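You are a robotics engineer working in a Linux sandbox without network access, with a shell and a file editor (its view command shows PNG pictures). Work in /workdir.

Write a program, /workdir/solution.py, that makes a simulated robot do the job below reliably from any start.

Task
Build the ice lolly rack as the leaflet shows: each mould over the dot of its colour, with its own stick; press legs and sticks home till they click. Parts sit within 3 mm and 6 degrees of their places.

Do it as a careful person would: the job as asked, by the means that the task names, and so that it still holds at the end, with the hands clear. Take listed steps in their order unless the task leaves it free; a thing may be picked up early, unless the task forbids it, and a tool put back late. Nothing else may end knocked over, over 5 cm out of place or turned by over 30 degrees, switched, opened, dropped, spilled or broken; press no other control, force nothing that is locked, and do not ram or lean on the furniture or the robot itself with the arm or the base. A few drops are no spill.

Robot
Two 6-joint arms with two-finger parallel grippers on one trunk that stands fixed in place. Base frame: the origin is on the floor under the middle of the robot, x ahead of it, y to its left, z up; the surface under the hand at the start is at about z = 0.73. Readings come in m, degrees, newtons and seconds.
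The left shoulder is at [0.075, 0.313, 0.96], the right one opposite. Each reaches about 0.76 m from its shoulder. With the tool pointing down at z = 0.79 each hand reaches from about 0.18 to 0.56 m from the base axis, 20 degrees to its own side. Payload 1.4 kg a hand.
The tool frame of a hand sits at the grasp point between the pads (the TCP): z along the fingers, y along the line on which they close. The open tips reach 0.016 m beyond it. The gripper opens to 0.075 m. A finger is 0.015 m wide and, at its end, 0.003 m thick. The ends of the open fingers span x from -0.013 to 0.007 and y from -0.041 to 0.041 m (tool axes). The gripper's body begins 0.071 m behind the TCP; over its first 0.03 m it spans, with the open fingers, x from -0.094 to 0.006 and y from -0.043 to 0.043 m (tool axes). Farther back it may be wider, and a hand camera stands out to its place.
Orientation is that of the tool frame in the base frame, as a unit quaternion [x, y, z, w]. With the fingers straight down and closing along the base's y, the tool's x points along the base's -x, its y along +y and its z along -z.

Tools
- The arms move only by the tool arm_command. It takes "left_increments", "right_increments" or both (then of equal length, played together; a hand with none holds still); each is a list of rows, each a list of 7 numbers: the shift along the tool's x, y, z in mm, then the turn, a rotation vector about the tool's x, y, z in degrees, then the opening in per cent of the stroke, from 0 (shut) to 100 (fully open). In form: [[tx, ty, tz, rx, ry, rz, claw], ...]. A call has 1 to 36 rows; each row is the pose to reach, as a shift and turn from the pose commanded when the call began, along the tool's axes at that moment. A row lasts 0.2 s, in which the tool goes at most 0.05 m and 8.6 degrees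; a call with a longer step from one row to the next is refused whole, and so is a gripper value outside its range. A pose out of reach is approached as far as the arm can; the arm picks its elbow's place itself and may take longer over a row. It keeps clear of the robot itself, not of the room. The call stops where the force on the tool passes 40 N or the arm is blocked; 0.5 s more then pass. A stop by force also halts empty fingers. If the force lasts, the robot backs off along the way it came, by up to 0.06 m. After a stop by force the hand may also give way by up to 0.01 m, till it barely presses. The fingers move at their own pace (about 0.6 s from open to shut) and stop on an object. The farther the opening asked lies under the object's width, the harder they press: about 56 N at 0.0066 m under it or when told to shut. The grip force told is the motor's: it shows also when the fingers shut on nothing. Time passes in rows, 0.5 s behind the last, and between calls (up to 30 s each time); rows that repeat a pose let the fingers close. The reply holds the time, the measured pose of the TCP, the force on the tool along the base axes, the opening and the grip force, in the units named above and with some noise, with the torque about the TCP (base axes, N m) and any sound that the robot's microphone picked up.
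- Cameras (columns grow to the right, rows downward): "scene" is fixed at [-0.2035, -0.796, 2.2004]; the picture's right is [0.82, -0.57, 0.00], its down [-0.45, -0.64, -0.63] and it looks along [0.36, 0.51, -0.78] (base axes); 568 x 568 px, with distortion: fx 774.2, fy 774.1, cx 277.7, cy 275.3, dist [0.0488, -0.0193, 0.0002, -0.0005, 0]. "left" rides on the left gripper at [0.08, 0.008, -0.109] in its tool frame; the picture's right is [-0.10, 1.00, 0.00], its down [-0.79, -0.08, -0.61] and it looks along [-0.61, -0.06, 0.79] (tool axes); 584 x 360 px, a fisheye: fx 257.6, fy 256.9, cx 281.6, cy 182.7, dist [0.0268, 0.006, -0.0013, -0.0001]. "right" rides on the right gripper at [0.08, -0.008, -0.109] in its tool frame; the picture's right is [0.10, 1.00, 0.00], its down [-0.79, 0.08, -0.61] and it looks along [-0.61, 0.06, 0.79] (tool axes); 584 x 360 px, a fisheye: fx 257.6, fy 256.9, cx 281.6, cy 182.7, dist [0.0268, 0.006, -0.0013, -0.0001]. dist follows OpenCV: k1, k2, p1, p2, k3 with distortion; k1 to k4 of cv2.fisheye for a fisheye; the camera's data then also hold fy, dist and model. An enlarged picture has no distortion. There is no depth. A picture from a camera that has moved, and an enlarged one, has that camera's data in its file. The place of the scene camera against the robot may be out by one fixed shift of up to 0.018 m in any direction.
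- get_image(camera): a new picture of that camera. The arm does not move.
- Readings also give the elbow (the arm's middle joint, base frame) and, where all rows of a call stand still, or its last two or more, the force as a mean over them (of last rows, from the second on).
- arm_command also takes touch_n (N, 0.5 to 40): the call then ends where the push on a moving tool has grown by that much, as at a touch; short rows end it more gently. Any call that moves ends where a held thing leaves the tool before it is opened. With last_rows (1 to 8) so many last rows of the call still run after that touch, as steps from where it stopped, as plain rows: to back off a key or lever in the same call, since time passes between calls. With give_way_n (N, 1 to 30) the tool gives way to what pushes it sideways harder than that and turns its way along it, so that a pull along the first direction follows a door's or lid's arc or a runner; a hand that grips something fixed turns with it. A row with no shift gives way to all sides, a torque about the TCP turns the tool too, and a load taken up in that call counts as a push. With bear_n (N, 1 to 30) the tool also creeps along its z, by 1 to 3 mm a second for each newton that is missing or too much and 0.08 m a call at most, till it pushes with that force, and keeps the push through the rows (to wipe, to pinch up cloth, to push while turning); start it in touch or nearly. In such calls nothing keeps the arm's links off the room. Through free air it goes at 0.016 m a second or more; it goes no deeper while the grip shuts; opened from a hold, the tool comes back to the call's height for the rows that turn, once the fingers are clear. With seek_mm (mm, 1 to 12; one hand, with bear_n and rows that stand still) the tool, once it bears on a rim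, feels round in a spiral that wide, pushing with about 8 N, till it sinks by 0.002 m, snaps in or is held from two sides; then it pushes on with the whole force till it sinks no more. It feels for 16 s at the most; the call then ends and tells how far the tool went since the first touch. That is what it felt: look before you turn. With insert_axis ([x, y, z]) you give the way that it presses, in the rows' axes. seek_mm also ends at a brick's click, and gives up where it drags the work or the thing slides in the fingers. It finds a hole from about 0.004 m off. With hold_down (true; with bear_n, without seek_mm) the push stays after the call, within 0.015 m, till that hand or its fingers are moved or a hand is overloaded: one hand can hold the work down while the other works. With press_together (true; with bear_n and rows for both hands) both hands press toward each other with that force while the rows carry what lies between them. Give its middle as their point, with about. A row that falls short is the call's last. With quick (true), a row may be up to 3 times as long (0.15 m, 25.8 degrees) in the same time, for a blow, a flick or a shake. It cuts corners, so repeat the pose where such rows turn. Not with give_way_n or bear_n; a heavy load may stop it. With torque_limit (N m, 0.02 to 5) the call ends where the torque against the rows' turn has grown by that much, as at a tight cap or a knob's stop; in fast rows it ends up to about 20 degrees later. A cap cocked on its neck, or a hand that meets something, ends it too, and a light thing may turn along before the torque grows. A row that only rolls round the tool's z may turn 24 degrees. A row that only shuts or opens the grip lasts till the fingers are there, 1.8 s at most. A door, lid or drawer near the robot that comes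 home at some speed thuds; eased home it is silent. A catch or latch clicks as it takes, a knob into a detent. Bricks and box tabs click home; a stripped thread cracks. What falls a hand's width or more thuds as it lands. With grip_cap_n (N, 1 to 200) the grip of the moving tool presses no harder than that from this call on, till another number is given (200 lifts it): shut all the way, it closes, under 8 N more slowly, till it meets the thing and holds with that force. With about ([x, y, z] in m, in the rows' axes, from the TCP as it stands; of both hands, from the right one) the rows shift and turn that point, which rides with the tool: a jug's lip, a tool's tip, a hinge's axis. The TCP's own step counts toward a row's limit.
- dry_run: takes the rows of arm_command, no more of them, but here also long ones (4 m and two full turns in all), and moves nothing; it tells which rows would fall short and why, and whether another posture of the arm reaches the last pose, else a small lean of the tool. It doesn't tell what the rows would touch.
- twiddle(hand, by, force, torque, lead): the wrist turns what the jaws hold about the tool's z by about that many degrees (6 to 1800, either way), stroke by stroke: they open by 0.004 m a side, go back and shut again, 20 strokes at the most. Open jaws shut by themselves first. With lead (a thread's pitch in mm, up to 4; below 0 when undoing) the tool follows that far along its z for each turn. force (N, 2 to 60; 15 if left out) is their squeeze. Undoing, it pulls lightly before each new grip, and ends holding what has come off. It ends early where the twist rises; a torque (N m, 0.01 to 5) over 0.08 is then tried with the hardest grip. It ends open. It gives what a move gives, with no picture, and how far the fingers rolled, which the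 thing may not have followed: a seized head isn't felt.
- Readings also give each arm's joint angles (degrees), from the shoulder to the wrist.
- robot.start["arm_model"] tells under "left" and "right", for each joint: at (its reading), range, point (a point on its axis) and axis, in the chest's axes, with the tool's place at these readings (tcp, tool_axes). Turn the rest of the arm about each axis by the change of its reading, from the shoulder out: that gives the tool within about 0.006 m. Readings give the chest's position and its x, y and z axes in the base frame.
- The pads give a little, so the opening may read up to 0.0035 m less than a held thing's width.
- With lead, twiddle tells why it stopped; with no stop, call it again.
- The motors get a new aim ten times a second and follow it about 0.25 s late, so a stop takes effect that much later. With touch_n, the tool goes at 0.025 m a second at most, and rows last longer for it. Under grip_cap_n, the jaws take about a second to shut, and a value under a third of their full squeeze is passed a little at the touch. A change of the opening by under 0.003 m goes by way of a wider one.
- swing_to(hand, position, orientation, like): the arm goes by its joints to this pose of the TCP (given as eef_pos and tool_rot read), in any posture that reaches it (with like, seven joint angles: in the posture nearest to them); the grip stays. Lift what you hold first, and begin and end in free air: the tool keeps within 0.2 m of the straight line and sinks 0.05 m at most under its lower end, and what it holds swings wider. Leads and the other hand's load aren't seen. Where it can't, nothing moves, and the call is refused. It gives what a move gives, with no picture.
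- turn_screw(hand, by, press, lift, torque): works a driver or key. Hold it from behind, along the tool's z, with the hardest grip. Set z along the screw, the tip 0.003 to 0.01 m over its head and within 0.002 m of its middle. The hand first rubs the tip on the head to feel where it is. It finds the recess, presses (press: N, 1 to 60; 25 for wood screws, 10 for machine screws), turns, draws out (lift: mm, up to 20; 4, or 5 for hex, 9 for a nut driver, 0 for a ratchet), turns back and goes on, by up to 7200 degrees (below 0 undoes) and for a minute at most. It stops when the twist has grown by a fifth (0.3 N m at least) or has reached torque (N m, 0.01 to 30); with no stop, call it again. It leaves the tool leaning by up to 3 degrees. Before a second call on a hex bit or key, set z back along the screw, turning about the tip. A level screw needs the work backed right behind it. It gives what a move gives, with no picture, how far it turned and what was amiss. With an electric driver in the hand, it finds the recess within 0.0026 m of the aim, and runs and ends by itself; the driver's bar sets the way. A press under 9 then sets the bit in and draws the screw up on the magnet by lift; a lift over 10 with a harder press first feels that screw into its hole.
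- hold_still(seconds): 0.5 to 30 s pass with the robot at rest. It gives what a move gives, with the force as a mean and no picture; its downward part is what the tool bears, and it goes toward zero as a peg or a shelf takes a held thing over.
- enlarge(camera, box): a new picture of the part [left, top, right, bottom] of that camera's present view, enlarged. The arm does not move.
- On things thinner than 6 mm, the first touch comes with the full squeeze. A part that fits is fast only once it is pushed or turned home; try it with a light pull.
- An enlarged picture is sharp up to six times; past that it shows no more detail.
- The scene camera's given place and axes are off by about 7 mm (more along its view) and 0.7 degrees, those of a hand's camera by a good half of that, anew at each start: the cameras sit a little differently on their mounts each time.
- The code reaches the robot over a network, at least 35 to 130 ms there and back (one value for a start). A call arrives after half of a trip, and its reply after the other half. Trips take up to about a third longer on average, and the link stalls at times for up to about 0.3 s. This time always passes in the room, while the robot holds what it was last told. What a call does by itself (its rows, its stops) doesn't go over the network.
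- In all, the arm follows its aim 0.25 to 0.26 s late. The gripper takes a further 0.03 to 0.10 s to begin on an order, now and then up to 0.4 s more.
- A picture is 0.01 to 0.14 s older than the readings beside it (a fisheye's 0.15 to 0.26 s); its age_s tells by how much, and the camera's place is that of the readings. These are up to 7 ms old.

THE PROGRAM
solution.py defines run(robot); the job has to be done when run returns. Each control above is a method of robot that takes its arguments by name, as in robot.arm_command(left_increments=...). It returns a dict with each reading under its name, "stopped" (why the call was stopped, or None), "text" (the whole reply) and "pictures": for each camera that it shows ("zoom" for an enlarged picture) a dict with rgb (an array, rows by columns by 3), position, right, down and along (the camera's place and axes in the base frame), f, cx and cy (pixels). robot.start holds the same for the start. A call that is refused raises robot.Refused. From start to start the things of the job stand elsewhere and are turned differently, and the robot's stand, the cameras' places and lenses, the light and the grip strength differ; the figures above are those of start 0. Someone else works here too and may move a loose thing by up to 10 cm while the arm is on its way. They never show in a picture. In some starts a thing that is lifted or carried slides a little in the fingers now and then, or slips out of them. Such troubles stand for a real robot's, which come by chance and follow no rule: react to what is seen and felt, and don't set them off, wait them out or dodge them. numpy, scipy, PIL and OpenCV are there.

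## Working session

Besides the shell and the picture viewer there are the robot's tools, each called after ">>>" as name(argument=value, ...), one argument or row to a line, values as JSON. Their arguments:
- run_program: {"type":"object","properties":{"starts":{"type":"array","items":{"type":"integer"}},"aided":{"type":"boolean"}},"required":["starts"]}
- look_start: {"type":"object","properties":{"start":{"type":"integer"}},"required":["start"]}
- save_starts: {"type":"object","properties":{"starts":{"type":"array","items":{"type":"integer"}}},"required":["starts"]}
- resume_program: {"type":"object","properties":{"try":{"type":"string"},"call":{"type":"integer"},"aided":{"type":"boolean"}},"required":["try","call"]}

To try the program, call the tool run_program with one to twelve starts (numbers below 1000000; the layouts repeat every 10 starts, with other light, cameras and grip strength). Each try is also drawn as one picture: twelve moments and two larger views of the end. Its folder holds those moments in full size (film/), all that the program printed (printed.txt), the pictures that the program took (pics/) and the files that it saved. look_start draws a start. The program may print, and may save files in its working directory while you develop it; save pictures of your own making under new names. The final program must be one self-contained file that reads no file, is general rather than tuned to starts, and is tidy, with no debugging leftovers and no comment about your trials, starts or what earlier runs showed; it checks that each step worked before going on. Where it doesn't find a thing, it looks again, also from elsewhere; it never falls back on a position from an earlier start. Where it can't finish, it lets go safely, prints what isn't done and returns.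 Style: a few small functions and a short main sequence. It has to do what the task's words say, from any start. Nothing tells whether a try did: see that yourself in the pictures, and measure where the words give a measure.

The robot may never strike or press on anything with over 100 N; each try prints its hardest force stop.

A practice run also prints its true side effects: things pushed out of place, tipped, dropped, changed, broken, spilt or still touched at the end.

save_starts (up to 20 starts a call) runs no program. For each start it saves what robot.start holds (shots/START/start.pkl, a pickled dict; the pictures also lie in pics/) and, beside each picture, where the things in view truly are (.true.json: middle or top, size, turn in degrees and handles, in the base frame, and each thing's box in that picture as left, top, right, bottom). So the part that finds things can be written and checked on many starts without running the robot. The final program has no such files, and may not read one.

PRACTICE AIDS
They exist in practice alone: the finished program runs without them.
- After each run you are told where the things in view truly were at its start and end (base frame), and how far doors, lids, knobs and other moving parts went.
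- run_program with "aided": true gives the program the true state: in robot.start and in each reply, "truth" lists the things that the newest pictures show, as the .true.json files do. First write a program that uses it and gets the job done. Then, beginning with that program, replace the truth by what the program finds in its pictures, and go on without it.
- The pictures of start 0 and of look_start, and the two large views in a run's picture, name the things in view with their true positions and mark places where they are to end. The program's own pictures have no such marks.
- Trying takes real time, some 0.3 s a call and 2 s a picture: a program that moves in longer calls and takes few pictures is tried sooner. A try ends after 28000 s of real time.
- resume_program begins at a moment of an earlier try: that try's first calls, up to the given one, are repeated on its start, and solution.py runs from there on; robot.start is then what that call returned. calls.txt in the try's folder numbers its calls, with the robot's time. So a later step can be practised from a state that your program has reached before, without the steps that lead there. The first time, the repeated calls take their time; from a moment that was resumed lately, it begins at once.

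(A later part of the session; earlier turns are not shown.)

```bash
cd /workdir && wc -l src/* && cat src/k_moves*
```

```text
   176 src/a_geom.py
    96 src/b_view.py
   162 src/c_shape.py
    83 src/d_model.py
   159 src/e_fit.py
   304 src/f_arm.py
   133 src/g_room.py
   161 src/h_find.py
   221 src/i_plan.py
    55 src/j_parts.py
   311 src/k_moves.py
   258 src/l_place.py
   126 src/m_main.py
  2245 total


# ---------------------------------------------------------------- taking hold and letting go

SLIDE = np.array([4, 1.2, 4, 4, 8, 4])
FINGERTIP = np.array([0.002, 0, 0.016])


def ways_out(arm, T, first, turning):
    """Sets of ways in two legs from the tool pose T, the plain ones first, each with how fast its room is to grow."""
    back, homeward = -T[:3, 2], unit((carry(arm.footing(arm.errors), SHOULDER[arm.hand]) - T[:3, 3]) * LEVEL)
    sides = unit(BEVELS[BEVELS[:, 2] >= 0] + 0.15 * Z)
    plain = [(0.035 * first, 0.03 * then) for then in (first, Z, unit(Z + homeward))]
    winding = [(far * way, 0.06 * then) for way in (first, back, unit(back + Z), *sides) for far in (0.012, 0.03, 0.06)
               for then in (Z, unit(Z + homeward), back)]
    share = np.array([0, 0.08, 0.2, 0.33, 0.46, 0.6, 0.73, 0.86, 1])[:, None]
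    for legs, turn, growth in [(plain, 0, 0.12), (winding, 0, 0.12)] + turning * [(6 * winding, 1, 0.12)] + [(winding, 0, 0)]:
        legs, progress = np.array(legs), np.r_[share, np.ones_like(share[2:])]
        poses = shifted(T, np.concatenate([share * legs[:, :1], legs[:, :1] + share[2:] * legs[:, 1:]], 1))
        turns = turn * progress * arm.room.random.normal(0, (0.2, 0.2, 0.6), (len(legs), 1, 3))
        poses[..., :3, :3] = Rotation.from_rotvec(turns.reshape(-1, 3)).as_matrix().reshape(len(legs), -1, 3, 3) @ T[:3, :3]
        yield poses, growth


def way_out(arm, T, opening, things, load=None):
    """Two poses by which the tool gets from T into free air, with a load of balls in its frame; or None."""
    first = -T[:3, 2] if load is None else Z
    bodies = [] if load is None else [lambda poses: carry_balls(poses, load)]
    bodies.append(lambda poses: arm.balls(arm.solve(poses)[0], opening))
    for ways, growth in ways_out(arm, T, first, load is not None):
        spare = arm.spare(ways)
        ways = ways[(spare > np.minimum(spare[:, :1] - 0.3, 1.5)).all(1)]
        merit = 0.02 * unit(ways[:, 1, :3, 3] - T[:3, 3]) @ first - gap(T, ways[:, -1])[1] / 1000
        for body, near in product(bodies, (things[:len(GROUND)], things[len(GROUND):] + arm.room.stand)):
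            if len(ways):
                space = clearance(body(ways), near, arm.other.balls(), 0.015)
                least = np.minimum(space[:, :1] + growth * length(ways[..., :3, 3] - T[:3, 3]), 0.003 + 0.02 * growth) - 0.0006
                good = (space >= least).all(1) & (space[:, -1] > 0.006)
                ways, merit = ways[good], (merit + np.sqrt(space.clip(0)).mean(1))[good]
        if len(ways):
            return ways[np.argmax(merit + arm.room.random.normal(0, 0.002, len(ways))), [8, -1]]


def withdraw(arm):
    """Draw the hand, with what it holds, into free air."""
    load = arm.load and carry_balls(arm.in_hand, arm.load.shape.balls)
    way = way_out(arm, arm.tool, max(arm.opening, arm.width), arm.room.things(arm.load), load)
    if not arm.thread([shifted(arm.tool, 0.04 * Z) if arm.load else backed(arm.tool, 0.04)] if way is None else way):
        raise Snag(f"the {arm.hand} hand is caught on something")


def let_go(arm, wider=0.009):
    """Open the fingers a little and draw the hand away."""
    arm.set_opening(arm.width + wider)
    arm.load.pose = arm.load.goal if arm.load.done else arm.tool @ arm.in_hand
    arm.load = None
    withdraw(arm)


def held_match(arm, views):
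    """The best match for the load, which may have slid or turned between the pads."""
    part, pad, things = arm.load, pose(PAD_POINT), arm.room.things(arm.load)
    moves = step_of(inv(arm.in_hand) @ pad @ SMALL_STEPS @ inv(pad) @ arm.in_hand) / 0.01 * SLIDE[:, None]
    turns = np.array([0, 1, -1, 2.5, -2.5, 4.5, -4.5, 7, -7]) * min(10, 0.6 / part.shape.radius)
    slid = [arm.tool @ pad @ nudge((x, 0, z, 0, turn, 0)) @ inv(pad) @ arm.in_hand
            for x, z in ((0, 0), (0, 8), (8, 0), (-8, 0)) for turn in turns]
    match = best_fit(part.shape, part.look, slid[:3], views, moves.T @ moves, things, (0.006, 0.012))
    if match.score < 0.78:
        match = better(match, best_fit(part.shape, part.look, slid[3:], views, moves.T @ moves, things, enough=0.8))
    if match.score < 0.55 and len(views) > 2 and not part.shape.rim:
        middle = carry(part.pose, part.shape.middle)
        starts = guesses(part.shape, part.look, views, ANY_TURNS[:3000], middle - 0.04, middle + 0.04, 8)
        match = better(match, best_fit(part.shape, part.look, starts, views, [8] * 6, things))
    return match


def watch(arm, sharp, *more):
    """Measure how the load lies in the hand, to so many metres. Returns the pictures, which show more points too."""
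    part, views = arm.load, []
    points = np.vstack([part.shape.points(arm.tool @ arm.in_hand), *more])
    own = arm.look(widened(points, 0.015))
    for view in chain([own], islice(close_views(arm.other, points, part, 0.04, 0.15, [own]), 4)):
        views.append(view)
        match = held_match(arm, views)
        note("watch", match.score, 1e3 * match.blur(part.shape.points(match.pose)), step_of(inv(arm.tool) @ match.pose @ inv(arm.in_hand)), arm.width, view=view, draw=[(match.pose, part.shape)])
        if match.score > 0.78 and match.blur(part.shape.points(match.pose)) < sharp:
            break
    if match.score < 0.45:
        if arm.width < 0.001:
            arm.lose()
        raise Trouble(f"the {part.name} is not seen well in the hand")
    arm.in_hand = inv(arm.tool) @ match.pose
    return views


def grasp(arm, part, grip, width, way_in, square):
    """Go to a part, see just where it is, and shut the fingers on it. square is the grip without its skew."""
    planned, points = part.pose, part.shape.points(part.pose)
    arm.travel(arm.solve(way_in[1])[0])
    if not arm.sees(points[length(points - (planned @ grip)[:3, 3]) < 0.06]):
        arm.thread(way_in[:1])
    view, things = arm.look(part.shape.points(planned, 0.014)), arm.room.things(part)
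    T, score, *_ = best_fit(part.shape, part.look, [planned], [view], [1.5] * 6, things, (0.005, 0.008), 0.7)
    note("pre-grasp", score, step_of(inv(planned) @ T), view=view, draw=[(T, part.shape)])
    if score < 0.4:
        T, (shown, *_, covered) = planned, outline(view, part.shape, planned, things)
        if len(shown) > 20 + covered / 2:
            raise Trouble(f"the {part.name} is no longer where it was")
    well = arm.thread([T @ inv(planned) @ way_in[0], T @ grip]) and arm.settle(T @ grip, 0.0015)
    miss, opening = step_of(inv(arm.tool) @ T @ grip), arm.opening
    for narrower in (max(width - 0.008, 0), 0):  # in two stages, so that a part that slips is not flung aside
        if well and arm.opening > narrower:
            arm.set_opening(narrower)
            well = abs(arm.width - width) < 0.005
    note("gripped", miss, arm.width, width)
    if not well:
        arm.set_opening(opening)
        arm.trace(T @ inv(planned) @ way_in, 0.007)
        raise Snag(f"the fingers have missed the {part.name}")
    arm.load, arm.in_hand = part, nudge(miss * (1, 0, 1, 0, 1, 0)) @ inv(square)
    return T @ inv(planned)


def pick_up(arm, part, numbers, rub):
    """Pick a part up with a grip; it may rub so deep on its way out. Returns False, with nothing touched, if there is no way."""
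    arm.other.park()
    things = arm.room.things(part)
    (grip, square), (width, _), _ = part.kind.grips.make(np.array([numbers, numbers * SQUARE]))
    opening, T = opening_for(width, numbers), part.pose @ grip
    way_in = way_out(arm, T, opening, things + [(part.pose, part.shape)])
    load = carry_balls(inv(grip), part.shape.balls) - (0, 0, 0, rub)
    lift = way_out(arm, T, width, things if part.failures < 2 else arm.room.fixed, load)
    if way_in is None or lift is None or not arm.gets_to(way_in[1], opening):
        return False
    part.tried.append(T)
    lift, start = grasp(arm, part, grip, width, way_in, square) @ lift, arm.tool
    if not arm.thread(lift):
        arm.thread([start] if gap(arm.tool, start)[0] < gap(lift[0], start)[0] + 0.005 else [lift[0], start], 0.012)
        let_go(arm)
        raise Snag(f"the {part.name} is caught on something")
    return True


def touch(room, spot):
    """Set the shut fingertips of a hand on a spot from above. Returns the arm and the tool's pose."""
    poses = shifted(ANY_TURNS[ANY_TURNS[:, 2, 2] < -0.45], spot) @ pose(-FINGERTIP)
    costs = np.array([sum(pose_costs(arm, shifted(poses, by * Z), 0.003, room.things()) for by in (0.007, 0.04, 0.04))
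                      + 8 * (1 + poses[:, 2, 2]) + 99 * bool(arm.load) for arm in room.arms])
    if costs.min() > 10:
        raise NoWay("no finger reaches the spot to press on")
    which, k = np.unravel_index(costs.argmin(), costs.shape)
    arm, T = room.arms[which], poses[k]
    arm.other.park()
    arm.set_opening(0.003)
    arm.travel(arm.solve(shifted(T, 0.04 * Z))[0])
    if not arm.thread([shifted(T, 0.005 * Z)]):
        raise Snag(f"the {arm.hand} hand is caught on something")
    arm.trace([shifted(T, -0.002 * Z)], 0.0025)
    return arm, T


def better_spots(room, part, bar):
    """The best free ways for a part to slide, not near the table's edge, with the cost of a grip there if under the bar."""
    moved, things, options = copy.copy(part), room.things(part), []
    for way in np.c_[np.vstack([0.035 * OCTAGON, 0.07 * OCTAGON]), np.zeros(16)]:
        space = clearance(carry_balls(shifted(part.pose, np.linspace(0, way, 15)), part.shape.balls)[..., None, :], things)
        inward = (way > -0.001) | (part.pose[:3, 3] + way > TABLE_LOW + 0.1 * LEVEL)
        if (space > np.minimum(space[0], 0) - 0.004).all() and inward.all():
            moved.pose = shifted(part.pose, way)
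            lifted = carry_balls(shifted(moved.pose, np.linspace(0, 0.07 * Z, 8)), part.shape.balls)
            grip = min(pick_grips(arm, moved, things)[1].min(initial=99) for arm in room.arms)
            options.append((grip + 20 * length(way) + 3 * ramp(clearance(lifted, things[len(GROUND):]).min(), 0.02, 0), way))
    note("spots", [(round(float(cost), 1), (way * 1e3).round().tolist()[:2]) for cost, way in options])
    return sorted((option for option in options if option[0] < bar), key=lambda option: option[0])[:6]


def strokes(arm, part, way):
    """Tool poses from which the shut fingers, going some way, get behind a part and push it along; the best first."""
    random, things, along = arm.room.random, arm.room.things(part), unit(way)
    tips, points = finger_pair(0.003), part.shape.points(part.pose)
    turns = np.tile(ANY_TURNS[ANY_TURNS[:, 2, 2] < -0.4], (4, 1, 1))
    tried = shifted(turns, random.choice(points, len(turns)) - 0.01 * along) @ pose(-FINGERTIP)
    poses, costs = tried[:0], np.zeros(0)
    for scale in np.geomspace(2.5, 0.4, 30):
        tried = tried[arm.solve(tried)[1] > -10]
        if not len(tried):
            break
        bite = -np.min([clearance(carry_balls(shifted(tried, far * along), tips[tips[:, 2] > -0.015]), [(part.pose, part.shape)])
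                        for far in (0.006, 0.012, 0.018)], 0)
        aside = (carry(tried, [FINGERTIP])[:, 0] - points.mean(0)) @ np.cross(Z, along)
        cost = 1000 * (0.008 - bite).clip(0) + 100 * np.abs(aside) + pose_costs(arm, tried, 0.003, arm.room.things())
        cost += np.maximum(*(pose_costs(arm, shifted(tried, share * (way + 0.01 * along)), 0.003, things) for share in (0.5, 1)))
        poses, costs = np.vstack([poses, tried]), np.r_[costs, cost]
        order = np.argsort(costs)
        order = order[np.sort(thinned(poses[order, :3, 3], 0.002 * scale))][:100]
        poses, costs = poses[order], costs[order]
        steps = [nudge(step) for step in scale * random.normal(0, (2, 2, 2, 4, 4, 4), (400, 6))]
        tried = poses[np.minimum(*random.integers(len(poses), size=(2, 400)))] @ steps
    note("strokes", arm.hand, way * 1e3, (costs < 9).sum(), costs.min(initial=99))
    return list(zip(costs, poses))[:min((costs < 9).sum(), 6)]


def shove(room, part, bar):
    """Push a lying part from its side to where a grip costs less than the bar. Tells if there was a way to."""
    if part.shape.points(part.pose)[:, 2].max() > BOARD_Z / 1000 + 0.055:
        return False
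    options = [(cost + more, arm, start, way) for cost, way in better_spots(room, part, bar)
               for arm in room.arms for more, start in strokes(arm, part, way)]
    for _, arm, start, way in sorted(options, key=lambda option: option[0]):
        arm.other.park()
        way_in = way_out(arm, start, 0.003, room.things())
        if way_in is not None and arm.gets_to(way_in[1], 0.003):
            note("shove", arm.hand, _, way * 1e3, carry(inv(part.pose) @ start, FINGERTIP) * 1e3, start[:3, 2])
            arm.travel(arm.solve(way_in[1])[0])
            if not arm.thread([way_in[0], start]):
                raise Snag(f"the {arm.hand} hand is caught on something")
            arm.thread([shifted(start, way + 0.01 * unit(way))], 0.016)
            part.pose = shifted(part.pose, way)
            withdraw(arm)
            return True
    return False


def grip_options(room, part):
    """The grips for picking a part up, as (cost of the whole journey, cost of the grip, arm, grip); the best first."""
    options, grips = [], part.kind.grips
    for arm in room.arms:
        numbers, costs = pick_grips(arm, part, room.things(part), 4 if part.failures else 1)
        able = np.flatnonzero(costs < (10 if part.failures else 2.5))
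        if len(able):
            T, width, _ = grips.make(numbers[able] * SQUARE)
            onward = place_costs(arm, part, T, width).min(0)
            if (costs[able] + onward).min() > costs[0] + 2.5:
                after = onward_costs(arm.other, part)
                for k in np.sort(thinned(numbers[able, :5], 1.5 * grips.cell))[:40]:
                    onward[k] = min(onward[k], (grips.beside(T[k], width[k]) + after).min())
            options += [(cost + more, cost, arm, grip) for cost, more, grip in zip(costs[able], onward, numbers[able]) if cost + more < 20]
    return sorted(options, key=lambda option: option[0])[:20]


def fetch(room, part):
    """Pick the part up. A hard one is left for later at first, and then pushed to a better spot if there is one."""
    options = grip_options(room, part)
    least = min((option[1] for option in options), default=10) + 2 * part.snags
    if part.failures % 2 and least > 5 and shove(room, part, min(least - 1.5, 6)):
        part.snags = 0
        locate(room, part)
        options = grip_options(room, part)
    for rub, (*_, arm, numbers) in product((0, 0.005)[:part.failures + 1], options):
        note("try", arm.hand, _, numbers, rub)
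        if pick_up(arm, part, numbers, rub):
            return arm
    part.snags += bool(part.failures and options)
    raise NoWay(f"neither hand can get at the {part.name}")


def hand_over(giver, grip, width, T):
    """Pass the load at the pose T to the other hand, which takes it with a grip; not so if it has slid in the fingers."""
    taker, part, before = giver.other, giver.load, giver.in_hand
    if clearance(giver.balls(giver.solve(T @ inv(before))[0])[None], [], taker.balls(), 0.1)[0] < 0.1:
        taker.park()
    giver.travel(giver.solve(T @ inv(before))[0])
    taker.set_opening(width + 0.012)
    watch(giver, 0.0016)
    far, angle = gap(before, giver.in_hand)
    if far > 0.004 or angle > 6:
        return giver
    part.pose = giver.tool @ giver.in_hand
    grasp(taker, part, grip, width, np.array([backed(part.pose @ grip, by) for by in (0.03, 0.06)]), grip)
    let_go(giver, 0.012)
    return taker


def ready_hand(arm):
    """Pass the load from hand to hand till it is held so that it can go into its place."""
    part, grips = arm.load, arm.load.kind.grips
    for _ in range(7):
        own = held_costs(arm).min()
        passed = grips.beside(inv(arm.in_hand), arm.width + 0.001) + onward_costs(arm.other, part) if own > 3 else np.zeros(0)
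        better = [k for k in np.argsort(passed)[:30] if passed[k] < (own - 0.5 if own < 10 else 20)]
        meetings = ((k, meeting(arm, grips.T[k], grips.width[k])) for k in better)
        k, T = next(((k, T) for k, T in meetings if T is not None), (None, None))
        note("own", arm.hand, own, "pass", None if k is None else (passed[k], grips.width[k], step_of(grips.T[k]), step_of(T)))
        if T is None and own < 10:
            return arm
        if T is None:
            break
        arm = hand_over(arm, grips.T[k], grips.width[k], T)
        dump(arm.room, "passed " + part.name)
    raise NoWay(f"the {part.name} can't be brought into a fitting grip")


def put_down(arm):
    """Lay the load on a free spot of the board."""
    room, shape, things = arm.room, arm.load.shape, arm.room.things(arm.load)
    arm.other.park()
    poses = ANY_WAY_UP @ pose(-shape.middle)
    depth = -shape.points(poses)[..., 2].min(1)
    drawn = room.random.choice(len(poses), 6000, p=softmax(-depth / 0.012))
    spots = room.random.uniform((-0.13, -0.4, 0.001), (0.05, 0.4, 0.009), (len(drawn), 3)) + depth[drawn, None] * Z
    poses = shifted(poses[drawn], spots + BOARD_Z / 1000 * Z)
    keep = np.flatnonzero(arm.solve(shifted(poses, 0.05 * Z) @ inv(arm.in_hand))[1] > 3)[:1500]
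    if not len(keep):
        raise NoWay(f"the {arm.load.name} can't be laid down")
    ways = [shifted(poses[keep], by * Z) for by in (0, 0.025, 0.05)]
    space = np.min([clearance(carry_balls(T, shape.balls), things[len(GROUND):], most=0.04) for T in ways], 0)
    cost = sum(pose_costs(arm, T @ inv(arm.in_hand), arm.width + 0.009, things) for T in ways)
    T = poses[keep[np.argmin(cost + 150 * spots[keep, 2] + 0.05 / space.clip(0.001))]] @ inv(arm.in_hand)
    arm.travel(arm.solve(shifted(T, 0.05 * Z))[0])
    arm.thread([T], 0.02)
    let_go(arm)
```

```bash
cd /workdir && cat src/i_plan* && cat src/m_main*
```

```text
# ---------------------------------------------------------------- grips

HALF_TURNS = spin(2, [0, 180])
SQUARE = np.repeat((1, 0), (5, 4))
PAD_POINT = np.array([0.001, 0, 0.010])


def pad_points():
    """Points (x, z) on a finger's inner face, counted from the pad's point in mm, and how far they lie inside its firm part."""
    x, z = lattice((-59, -39), (7, 15), 2).reshape(-1, 2).T
    inside = x - np.interp(z, (-38, -22, 16), (-56, -37, -3))
    margin = np.min([inside - 2, 5 - x, np.where(z > -12, 13 - z, -1)], 0)
    return (np.c_[x, z] - 1000 * PAD_POINT[::2])[inside >= 0], margin[inside >= 0]


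def backed(T, by):
    """The tool pose T drawn back along the fingers."""
    return T @ pose((0, 0, -by))


class Grips:
    """The ways to grip a shape.

    A grip is nine numbers: the axis of closing (0 for y, 1 for x), which way round the hand is, the place of
    the pads on that face (two, in mm) and the angle from which the fingers come. The last four serve in tight
    spots: two angles of skew, and how much nearer than usual each open finger comes to the part (mm).
    """

    def __init__(self, shape, random):
        self.shape, (self.pad, self.margin) = shape, pad_points()
        self.low = np.floor(1000 * shape.corners.min(0)).astype(int) - 3
        high = np.ceil(1000 * shape.corners.max(0)).astype(int) + 3
        solid = np.array([shape.distance(slab / 1000) < 1e-5 for slab in lattice(self.low, high, 1)])
        self.faces = [solid.sum(1), solid.sum(0)]
        spots = [(axis, *(cell + self.low[[axis, 2]])) for axis, face in enumerate(self.faces)
                 for cell in np.argwhere((face > 0) & (face < 64))]
        axis, u, z = np.array(spots)[random.integers(len(spots), size=12000)].T
        numbers = np.c_[axis, random.integers(2, size=len(u)), u, z, random.uniform(0, 360, len(u)), np.zeros((len(u), 4))]
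        T, width, cost = self.make(numbers)
        keep = np.flatnonzero(cost < 1.5)[:4000]
        for by in (0, 0.02, 0.05):
            keep = keep[clearance(hand_balls(backed(T[keep], by), width[keep] + 0.012), [(pose(), shape)]) > 0.002]
        self.numbers = numbers[keep]
        best = keep[np.argsort(cost[keep])]
        self.cell = np.array([0.1, 0.1, 400 * shape.radius, np.clip(200 * np.ptp(shape.corners[:, 2]), 4, 20), 16])
        best = best[thinned(numbers[best, :5], self.cell)]
        self.T, self.width, self.cost, self.shared = T[best], width[best], cost[best], {}

    def thickness(self, axis, places):
        """How thick the shape is at the most under each set of places on a face, and how thick at each place."""
        most, each = np.zeros((2,) + places.shape[:2])
        for k, face in enumerate(self.faces):
            cells = (np.rint(places[axis == k]).astype(int) - self.low[[k, 2]]).clip(0, np.array(face.shape) - 1)
            cells = cells[..., 0], cells[..., 1]
            most[axis == k], each[axis == k] = ndimage.maximum_filter(face, 3)[cells], face[cells]
        return most.max(1, keepdims=True), each

    def make(self, numbers):
        """The tool poses in the shape's frame, the widths gripped and the costs."""
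        if len(numbers) > 1500:
            return map(np.concatenate, zip(*map(self.make, np.array_split(numbers, 2))))
        axis, flip, u, z, angle, roll, yaw, first, second = numbers.T
        square = shifted(spin(1, angle) @ spin(2, 180 * flip), np.c_[u, 0 * u, z] / 1000)
        skewed = square @ spin(0, roll) @ spin(2, yaw)
        covered, met = (self.pad @ np.swapaxes(T[:, :3:2, :3:2], 1, 2) + np.c_[u, z][:, None] for T in (square, skewed))
        width, each = self.thickness(axis, covered)
        touch = (each >= np.maximum(width - 2, 1)) & (self.margin >= 0)
        count = touch.sum(1) + 1e-6
        spread = np.sqrt((touch @ (self.pad ** 2).sum(1) / count - ((touch @ self.pad / count[:, None]) ** 2).sum(1)).clip(0.01))
        lever = length((touch[..., None] * covered).sum(1) / count[:, None] / 1000 - (0, self.shape.middle[2]))
        skew = np.hypot(roll, yaw)
        cost = 2.5 / count + (0.5 + 2 * lever * self.shape.radius / 0.003) / spread + (width[:, 0] > 63) * 9
        cost += (skew / 25) ** 2 + (skew > 28) * 9 + (first / 10) ** 2 + (second / 10) ** 2
        for side in (0.5, -0.5):  # where each finger meets the part, before that has turned square
            most, each = self.thickness(axis, met + (side * width * skewed[:, :3:2, 1])[:, None])
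            inside = np.where(each >= np.maximum(width - 2, 1), self.margin, -4).max(1)
            cost += 0.8 * (np.minimum(skew / 8, 1) - inside).clip(0) + 2 * (most > width + 3)[:, 0]
        aside = shifted(pose(-PAD_POINT), (second - first)[:, None] / 2000 * Y)
        return spin(2, 90 * axis) @ skewed @ aside, (width[:, 0] - 0.5) / 1000, cost

    def beside(self, grip, width):
        """The cost of each grip for a second hand, while one hand has the part by this grip."""
        key = grip.round(4).tobytes()
        if key not in self.shared:
            first = np.vstack([hand_balls(grip, width), hand_balls(grip, width + 0.011), hand_balls(backed(grip, 0.025), width + 0.011)])
            free, space = np.arange(len(self.T)), np.full(len(self.T), 0.012)
            for by, wider in ((0, 0.011), (0, 0), (0.025, 0.011)):
                second = hand_balls(backed(self.T[free], by), self.width[free] + wider)
                space[free] = np.minimum(space[free], clearance(second, [], first, 0.012))
                free = free[space[free] > 0.003]
            self.shared[key] = np.where(space > 0.003, 1.5 + self.cost + 0.005 / space.clip(0.003), 99)
        return self.shared[key]


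def opening_for(width, numbers):
    wider = 11 + 0.5 * length(numbers[..., 5:7]) - numbers[..., 7:].sum(-1)
    return np.minimum(width + wider.clip(4) / 1000, STROKE)


def tightness(spare, space):
    """The cost of a posture near the joints' ends or near an obstacle; over 10 where it can't be taken."""
    lack = (1.5 - spare).clip(0) / 3 + (0.001 - space).clip(0) * 1000
    return np.where(lack > 0, 10 + lack, (3 / spare.clip(1) + 0.003 / space.clip(0.001) - 0.3).clip(0))


def pose_costs(arm, T, opening, things):
    """The cost of each of several tool poses."""
    q, spare = arm.solve(T)
    space, able = np.full(len(T), -0.03), np.flatnonzero(spare > -20)
    if len(able):
        balls = arm.balls(q[able], np.broadcast_to(opening, len(T))[able])
        space[able] = np.minimum(clearance(balls, things + arm.room.stand, most=0.015), arm.guard_room(q[able]) - 0.001)
    return tightness(spare, space) + ramp(q[:, 2], 60, 30)


def place_costs(arm, part, grips, width, held=False):
    """For each of the part's two ways round and each grip, the cost of putting it in its place.

    A grip that is only planned must have some room to spare; from one that is held, the part may slide the last bit.
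    """
    costs, things = [], arm.room.things(part)
    short = part.kind.drop if held else min(part.kind.drop - 0.0015, 0)
    for turn in HALF_TURNS:
        T = shifted(part.goal @ turn @ grips, short * Z)
        cost = 0.8 * (1 + T[:, 2, 2]) + pose_costs(arm, T, width + 0.008, things)
        for other, opening in ((shifted(T, (part.kind.entry + 0.02) * Z), width), (backed(T, 0.04), width + 0.008)):
            able = cost < 10
            more = pose_costs(arm, other[able], np.broadcast_to(opening, len(T))[able], things)
            cost[able] += np.where(more < 10, 0.3 * more, more)
        costs.append(cost)
    return np.array(costs)


def held_costs(arm):
    """The cost of putting the load in its place as it is held, for each of its two ways round."""
    return place_costs(arm, arm.load, inv(arm.in_hand)[None], np.array([arm.width + 0.001]), held=True)[:, 0]


def risks(part, T, width, numbers):
    """How likely each grip is to miss, from 0 to 9: for its skew, and for being like one that has been tried."""
    swing = np.degrees(T[:, :3, 1] - (T @ spin(2, -numbers[:, 6]) @ spin(0, -numbers[:, 5]))[:, :3, 1])
    risk = (width * length(swing) / 0.4).clip(0, 1.6) ** 2 + 4 * ramp(length(swing * (0.7, 0.7, 1)), 13, 21)
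    for far, angle in (gap(other, T) for other in part.tried):
        risk += 2 * np.exp(-(far / 0.008) ** 2 - (angle / 12) ** 2)
    return risk.clip(0, 9)


def pinch_costs(T, width, things):
    """The cost of each grip for having something else between the fingers as they shut; over 10 where that is so."""
    fingers = np.concatenate([finger_pair(share * width) for share in (0.3, 1)], -2)
    space = clearance(carry_balls(T, fingers), things, most=0.005)
    return np.where(space < 0, 10 - 1000 * space, 0)


def exit_costs(arm, T, opening, things):
    """The cost of each tool pose for having no plain way out, neither up nor back along the fingers."""
    lack = np.full(len(T), 99.0)
    for way in (Z + 0 * T[:, :3, 2], -T[:, :3, 2], unit(Z - T[:, :3, 2])):
        k = np.flatnonzero(lack > 0)
        lack[k] = np.minimum(lack[k], np.max([pose_costs(arm, shifted(T[k], far * way[k]), opening[k], things) - 10
                                              for far in (0.012, 0.03)], 0))
    return 2 * (lack > 0) + 4 * ramp(lack, 0, 10)


def pick_grips(arm, part, things, rounds=1):
    """Grips with which the arm can take hold of the part, and their costs, cheapest first."""
    grips, random = part.kind.grips, arm.room.random
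    tried = np.tile(grips.numbers, (3, 1))
    tried[len(grips.numbers):, 5:] = random.normal(0, (12, 12, 2, 2), (2 * len(grips.numbers), 4))
    numbers, costs = tried[:0], np.zeros(0)
    for scale in np.repeat((1.5, 1.5, 1, 1, 0.6, 0.6, 0.3), rounds):
        T, width, cost = grips.make(tried)
        T, spare = part.pose @ T, arm.solve(part.pose @ T)[1]
        keep = np.flatnonzero((cost < 5) & (spare > -20) & (T[:, 2, 2] < 0.3))[:2500]
        if not len(keep):
            break
        opening = opening_for(width[keep], tried[keep])
        cost = cost[keep] + pose_costs(arm, T[keep], opening, things + [(part.pose, part.shape)])
        cost = np.maximum(cost, pinch_costs(T[keep], width[keep], things))
        able = cost < 10
        cost[able] += exit_costs(arm, T[keep[able]], opening[able], things) * ramp(cost[able], 10, 0)
        cost += risks(part, T[keep], width[keep], tried[keep]) * ramp(cost, 10, 0)
        numbers, costs = np.vstack([numbers, tried[keep]]), np.r_[costs, cost]
        order = np.argsort(costs)
        order = order[np.sort(thinned(numbers[order, :5], grips.cell))][:400]
        numbers, costs = numbers[order], costs[order]
        tried = numbers[np.minimum(*random.integers(min(len(numbers), 90), size=(2, 500)))]
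        tried = tried + scale * random.normal(size=tried.shape) * (0, 0, 2, 2, 5, 5, 5, 2, 2)
    return numbers, costs


def onward_costs(arm, part):
    """The cost of bringing the part to its place once the arm has it, for each grip, with one handover at the most."""
    grips = part.kind.grips
    own, others = (place_costs(hand, part, grips.T, grips.width).min(0) for hand in (arm, arm.other))
    best = np.argsort(others + grips.cost)[:120:3]
    passed = [grips.beside(grips.T[k], grips.width[k]) - grips.cost + grips.cost[k] + others[k] for k in best]
    return np.minimum(own, np.min(passed, 0))


def meeting(giver, grip, width):
    """A pose in the air at which the giver's load can be taken with a grip, or None."""
    room, taker, part = giver.room, giver.other, giver.load
    places = carry(room.robot_pose, room.random.uniform((0.2, -0.22, 0.86), (0.46, 0.22, 1.08), (3, len(ANY_TURNS), 3)))
    poses = shifted(ANY_TURNS, places)[places[..., 0] > -0.15]
    ends = [(giver, inv(giver.in_hand), 0), (taker, grip, 0), (taker, grip, 0.06), (giver, inv(giver.in_hand), 0.05)]
    for arm, T, by in ends:
        poses = poses[arm.solve(backed(poses @ T, by))[1] > 5]
    postures = [arm.solve(backed(poses @ T, by)) for arm, T, by in ends]
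    cost = sum(3 / spare + ramp(q[:, 2], 60, 30) for q, spare in postures) + 4 * poses[:, 2, 3]
    cost += length(postures[0][0] - giver.q) / 300 + ramp(np.abs(carry(inv(part.goal), poses[:, :3, 3])[:, 0]), 0.1, 0.06)
    things = room.things(part)
    for k in np.argsort(cost)[:150]:
        given, taken, coming, going = (arm.balls(q[k], wide) for (arm, _, _), (q, _), wide in zip(
            ends, postures, np.array([giver.width, width, width, giver.width]) + 0.011))
        bodies = np.vstack([given, taken, coming, going, carry_balls(poses[k], part.shape.balls)])
        apart = min(clearance(a[None, 2 * len(FINGER):], [], b[2 * len(FINGER):])[0] for a, b in ((given, taken), (given, coming), (going, taken)))
        if apart > 0.015 and clearance(bodies[None], things + room.stand)[0] > 0.025:
            return poses[k]


# ---------------------------------------------------------------- the job

def take_stock(room):
    """Calibrate the arms, read the dots and find the parts. Returns the steps of the leaflet."""
    find_base(room)
    views = []
    for arm in room.arms:
        calibrate_arm(arm)
        room.place_stand()
        views += survey(arm)
    steps = leaflet_steps(dot_colours(views))
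    room.fixed, room.parts = GROUND + WOODWORK + PALE_THINGS, sum(steps, [])
    find_parts(room, views)
    note([(part.name, round(float(part.score), 2)) for part in room.parts])
    dump(room, "surveyed")
    return steps


def bring(room, part):
    """Take a part from wherever it is to its place, and see that it sits there."""
    arm = next((arm for arm in room.arms if arm.load is part), None)
    if arm is None:
        locate(room, part)
        part.done = rise(part, part.pose) < (np.inf if part.shape is STICK else 0.0025)
    if not part.done:
        arm = arm or fetch(room, part)
        dump(room, "held " + part.name)
        put_in(ready_hand(arm))
    part.pose = part.goal
    if part.shape is STICK and not part.clicked:
        secure(room)
    confirm(room, part)
    dump(room, "done " + part.name)


def get_clear(room, keep):
    """After a step that failed, bring the hands into free air, and lay down what they hold unless it is to be kept."""
    for arm in sorted(room.arms, key=lambda arm: arm.load is not None):
        with contextlib.suppress(Trouble):
            if arm.load and (arm.load.done or arm.other.load):
                let_go(arm)
            elif arm.room_for(arm.q[None], 0.02)[0] < 0.012:
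                withdraw(arm)
            if arm.load and not keep:
                put_down(arm)


@contextlib.contextmanager
def going_on(room, part=None):
    """Go on after a step that makes trouble, and count that against the part."""
    try:
        yield
    except Trouble as trouble:
        print(f"{trouble}.")
        note("TROUBLE", trouble)
        snag = bool(part) and isinstance(trouble, Snag)
        rack = [(other.pose, other.shape) for other in room.parts if other.done]
        aside = snag and all(clearance(arm.balls()[None], rack, most=0.1)[0] > 0.06 for arm in room.arms)
        if part:
            part.failures, part.snags = part.failures + 1, part.snags + snag
        get_clear(room, keep=bool(part) and part.failures % 3 > 0)
        if aside:
            with contextlib.suppress(Trouble):
                find_board(room)


def do_step(room, parts):
    """Fit the parts of one step. One that makes trouble is tried again, after the others unless it is in a hand."""
    waiting = [part for part in parts if part.onto and part.onto.done and not part.done]
    while waiting:
        part = waiting.pop(0)
        note("=====", part.name, part.failures)
        with going_on(room, part):
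            bring(room, part)
        if part.failures < 14 and not part.done:
            waiting.insert(0 if any(arm.load for arm in room.arms) else len(waiting), part)


def review(room):
    """Look the rack over, and see to each mould without a stick and each stick that does not show in its place."""
    covered = [part.onto for part in room.parts if part.done]
    for arm in room.arms:
        doubtful = [part for part in room.parts if part.done and part.look in COLOURS and part not in covered
                    and part.seat[1, 3] * SIDE[arm.hand] > 0]
        with going_on(room):
            if doubtful:
                arm.other.park()
                views = list(islice(close_views(arm, np.vstack([part.shape.points(part.goal) for part in doubtful]), steepness=0.3), 3))
                doubtful = [part for part in doubtful if seen_rise(room, part, views) > leeway(part)]
        for part in doubtful:
            with going_on(room):
                confirm(room, part)


def build(room, steps):
    """Go through the leaflet, as far as the parts in place allow."""
    for step in steps:
        do_step(room, step)
        if step is steps[-1]:
            review(room)
        secure(room)
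        if not (any if step[0].look in COLOURS else all)(part.done for part in step):
            break


def report(room):
    missing = [part.name for part in room.parts if not (part.done and part.seen_home)] if room.parts else ["all parts"]
    print("Not in place: " + ", ".join(missing) + "." if missing else "All parts are in place.")
    if room.missing_clicks > 0:
        print(f"{room.missing_clicks} of the legs and sticks did not click home.")


def run(robot):
    room = Room(robot)
    with going_on(room):
        steps = take_stock(room)
        build(room, steps)
        if room.missing_clicks > 0 or not all(part.done for part in room.parts):
            build(room, steps)
    get_clear(room, keep=False)
    for arm in room.arms:
        with going_on(room):
            arm.park()
    report(room)
```

```bash
cd /workdir && cat t95.py; echo ------; cat t96.py; echo ------; cat t91.py; echo -----; cat exp/e12.py; echo ----; cat exp/devlog.py exp/b70.py; cat build.sh final.sh
```

```text
from t91 import *
import fake
run,pat=sys.argv[1:3]
room,part=setup(run,'orange mould',pat); room.robot.start=room.reply
room.robot=fake.Fake(room.robot.start,room); room.robot.held={}; room.reply=room.robot.reply(); fake.R=room
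part.failures=1; part.snags=0; lib.locate=lambda *a:None
arm=fetch(room,part)
------
from t91 import *
for a in sys.argv[1:]:
    run,pat=a.split(':'); print(run); room,part=setup(run,'orange mould',pat); listing(room,part,7,4)
------
from dev2 import *
def setup(run,name,pat='surveyed',k=0):
    room=state(run,pat,k); part=[p for p in room.parts if p.name==name][0]
    for p in room.parts:
        if p.shape in (PAN,LEG,PLATE) or (p.shape is MOULD and p is not part): p.done=True; p.pose=p.goal
    part.tried=[]
    return room,part
def listing(room,part,top=14,rounds=3,hand=0):
    arm=room.arms[hand]; things=room.things(part); t=time.time()
    numbers,costs=pick_grips(arm,part,things,rounds)
    print(' time',time.time()-t)
    for n,c in list(zip(numbers,costs))[:top]:
        G,w,mc=part.kind.grips.make(n[None]); T=part.pose@G[0]; op=opening_for(w,n[None])
        q,sp=arm.solve(T); cl=clearance(arm.balls(q,op[0])[None],things+[(part.pose,part.shape)])[0]
        tips=carry(T,np.array([[.002,op[0]/2,.016],[.002,-op[0]/2,.016]]))
        print('  %.1f [%s] w%.0f make %.1f risk %.1f spare %.0f clear %.1f tilt %.0f z'%(c,' '.join('%d'%round(x) for x in n),w[0]*1e3,mc[0],risks(part,T[None],w,n[None])[0],sp,cl*1e3,np.degrees(np.arcsin(T[2,1]))),T[:3,2].round(2),'tips',(tips[:,2]*1e3+17).round(0))
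if __name__=='__main__':
    for run in sys.argv[1:]:
        print(run); listing(*setup(run,'orange mould'))
-----
def run(robot):
    room=restore(Logged(robot),'/workdir/runs/026_start91/state_0145_surveyed.pkl')
    try:
        for name,times in (('orange stick',1),('yellow stick',1),('red mould',1),('green mould',1)):
            part=[p for p in room.parts if p.name==name][0]
            note('=====',name,step_of(part.pose)); locate(room,part); note('at',step_of(part.pose)); part.failures=1 if name=='orange stick' else 8
            with going_on(room):
                shove(room,part); note('expected',step_of(part.pose))
                locate(room,part); note('at',step_of(part.pose),[round(float(pick_grips(a,part,room.things(part))[1].min(initial=99)),1) for a in room.arms])
                if name=='orange stick':
                    arm=fetch(room,part); put_down(arm)
    except Exception: traceback.print_exc(file=LOG); LOG.flush()
----


import pickle, time, traceback, os, json
np.set_printoptions(precision=2,suppress=True,linewidth=170)
BUDGET=[9e9]; _N=[0]; _ROOM=[None]; LOG=open('log.txt','w')
def note(*a,view=None,draw=()):
    f=lambda x: '%.4g'%x if isinstance(x,float) else str(x)
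    tag=''
    if view is not None:
        from PIL import Image
        im=view.rgb.copy()
        for T,s in [d for d in draw if d[0] is not None]:
            for p in outline(view,s,T)[1]: cv2.circle(im,tuple(np.rint(p*16).astype(int)),14,(255,0,255),-1,cv2.LINE_AA,4)
        _N[0]+=1; tag='[%03d]'%_N[0]; Image.fromarray(im).save('n%03d.jpg'%_N[0],quality=88)
    r=_ROOM[0]; print('#%d t%.0f r%.0f c%.0f'%(r.robot.n,r.reply['t'],time.time()-r.robot.t0,time.process_time()) if r else '',*map(f,a),tag,file=LOG,flush=True)
class Logged:
    def __init__(self, robot):
        self._r=robot; self.start=robot.start; self.Refused=robot.Refused; self.n=0; self.t0=time.time(); self.f=open('replies.txt','w'); self.tf=open('truth.jsonl','w')
    def __getattr__(self,name):
        def f(**k):
            if time.time()-self.t0>BUDGET[0]: raise TimeoutError('budget')
            r=getattr(self._r,name)(**k); self.n+=1
            if name in('get_image','enlarge') and r.get('truth'): print(json.dumps([self.n,r['truth']],default=str),file=self.tf,flush=True)
            if 'heard' in r['text']: note('   HEARD',[l for l in r['text'].splitlines() if l.startswith('heard')])
            short={a:(b if not a.endswith('increments') else (len(b),b[-1])) for a,b in k.items()}
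            print('##',self.n,name,short,'\n',r['text'] if name not in('get_image','enlarge') else '',file=self.f,flush=True)
            return r
        return f
def show(tag,arm):
    r=arm.room.reply
    note('  ',tag,(offset(arm)*1e3).round(1),'h%.1f'%(height(arm)*1e3),turn_of(inv(arm.load.goal)@arm.tool@arm.in_hand).round(1),r[arm.hand+'_force'],'m%d'%arm.room.missing_clicks)
def dump(room,name):
    d=dict(robot_pose=room.robot_pose,clicks=(room.snaps,room.pops),reply={k:v for k,v in room.reply.items() if k!='pictures'},n=room.robot.n,
      arms=[dict({k:v for k,v in a.__dict__.items() if k not in('room','load')},load=room.parts.index(a.load) if a.load else None) for a in room.arms],
      parts=[{k:v for k,v in p.__dict__.items() if k not in('kind','shape','onto')} for p in room.parts])
    for a in d['arms']:
        v=copy.copy(a['fisheye']); v.smooth=v.depth=v.rgb=None; v.maps={}; a['fisheye']=v.__dict__
    pickle.dump(d,open('state_%04d_%s.pkl'%(room.robot.n,name.replace(' ','_')),'wb'))
def restore(robot,path):
    d=pickle.load(open(path,'rb'))
    room=Room.__new__(Room); room.robot=robot; room.reply={**d['reply']}; room.random=np.random.default_rng(0); room.snaps,room.pops=d['clicks'] if isinstance(d.get('clicks'),tuple) else (d.get('clicks',0),0); room.robot_pose=d['robot_pose']; robot.n=d['n']
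    room.fixed=GROUND+WOODWORK+PALE_THINGS; room.arms=[]; room.steps=leaflet_steps(list(COLOURS)); room.parts=sum(room.steps,[])
    if len(d['parts'])==16:
        for p,s in zip(room.parts[1:],d['parts']): p.pose,p.score=s['pose'],s['score']
    else:
        for p,s in zip(room.parts,d['parts']): p.__dict__.update(s)
    for s in d['arms']:
        a=Arm.__new__(Arm); a.__dict__.update(s); a.room=room; v=View.__new__(View); v.__dict__.update(s['fisheye']); a.fisheye=v; a.load=None if s['load'] is None else room.parts[s['load']]; room.arms.append(a); a.__dict__.setdefault('aim',tool_of(a.hand,room.reply)); a.__dict__.setdefault('in_hand',None); a.__dict__.setdefault('swivel',a.read[0])
    _ROOM[0]=room; room.place_stand()
    return room
_run=run; _init=Room.__init__
def _init2(self,robot): _init(self,robot); _ROOM[0]=self
Room.__init__=_init2
def run(robot):
    try: _run(Logged(robot))
    except Exception: traceback.print_exc(file=LOG); LOG.flush(); print('CRASH')
BUDGET[0]=95*60
#!/bin/bash
# usage: build.sh files...  -> solution.py
cd /workdir; cat src/[a-y]_*.py > lib.py; cat lib.py "$@" > solution.py; python3 -m py_compile solution.py
#!/bin/bash
# the sources without their logging calls -> final.py
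cd /workdir; cat src/[a-y]_*.py | grep -vE '^\s*(for view in views: )?(note|show|dump)\(' > final.py; python3 -m py_compile final.py && grep -nE '\b(note|show|dump)\(' final.py; wc -l final.py
```

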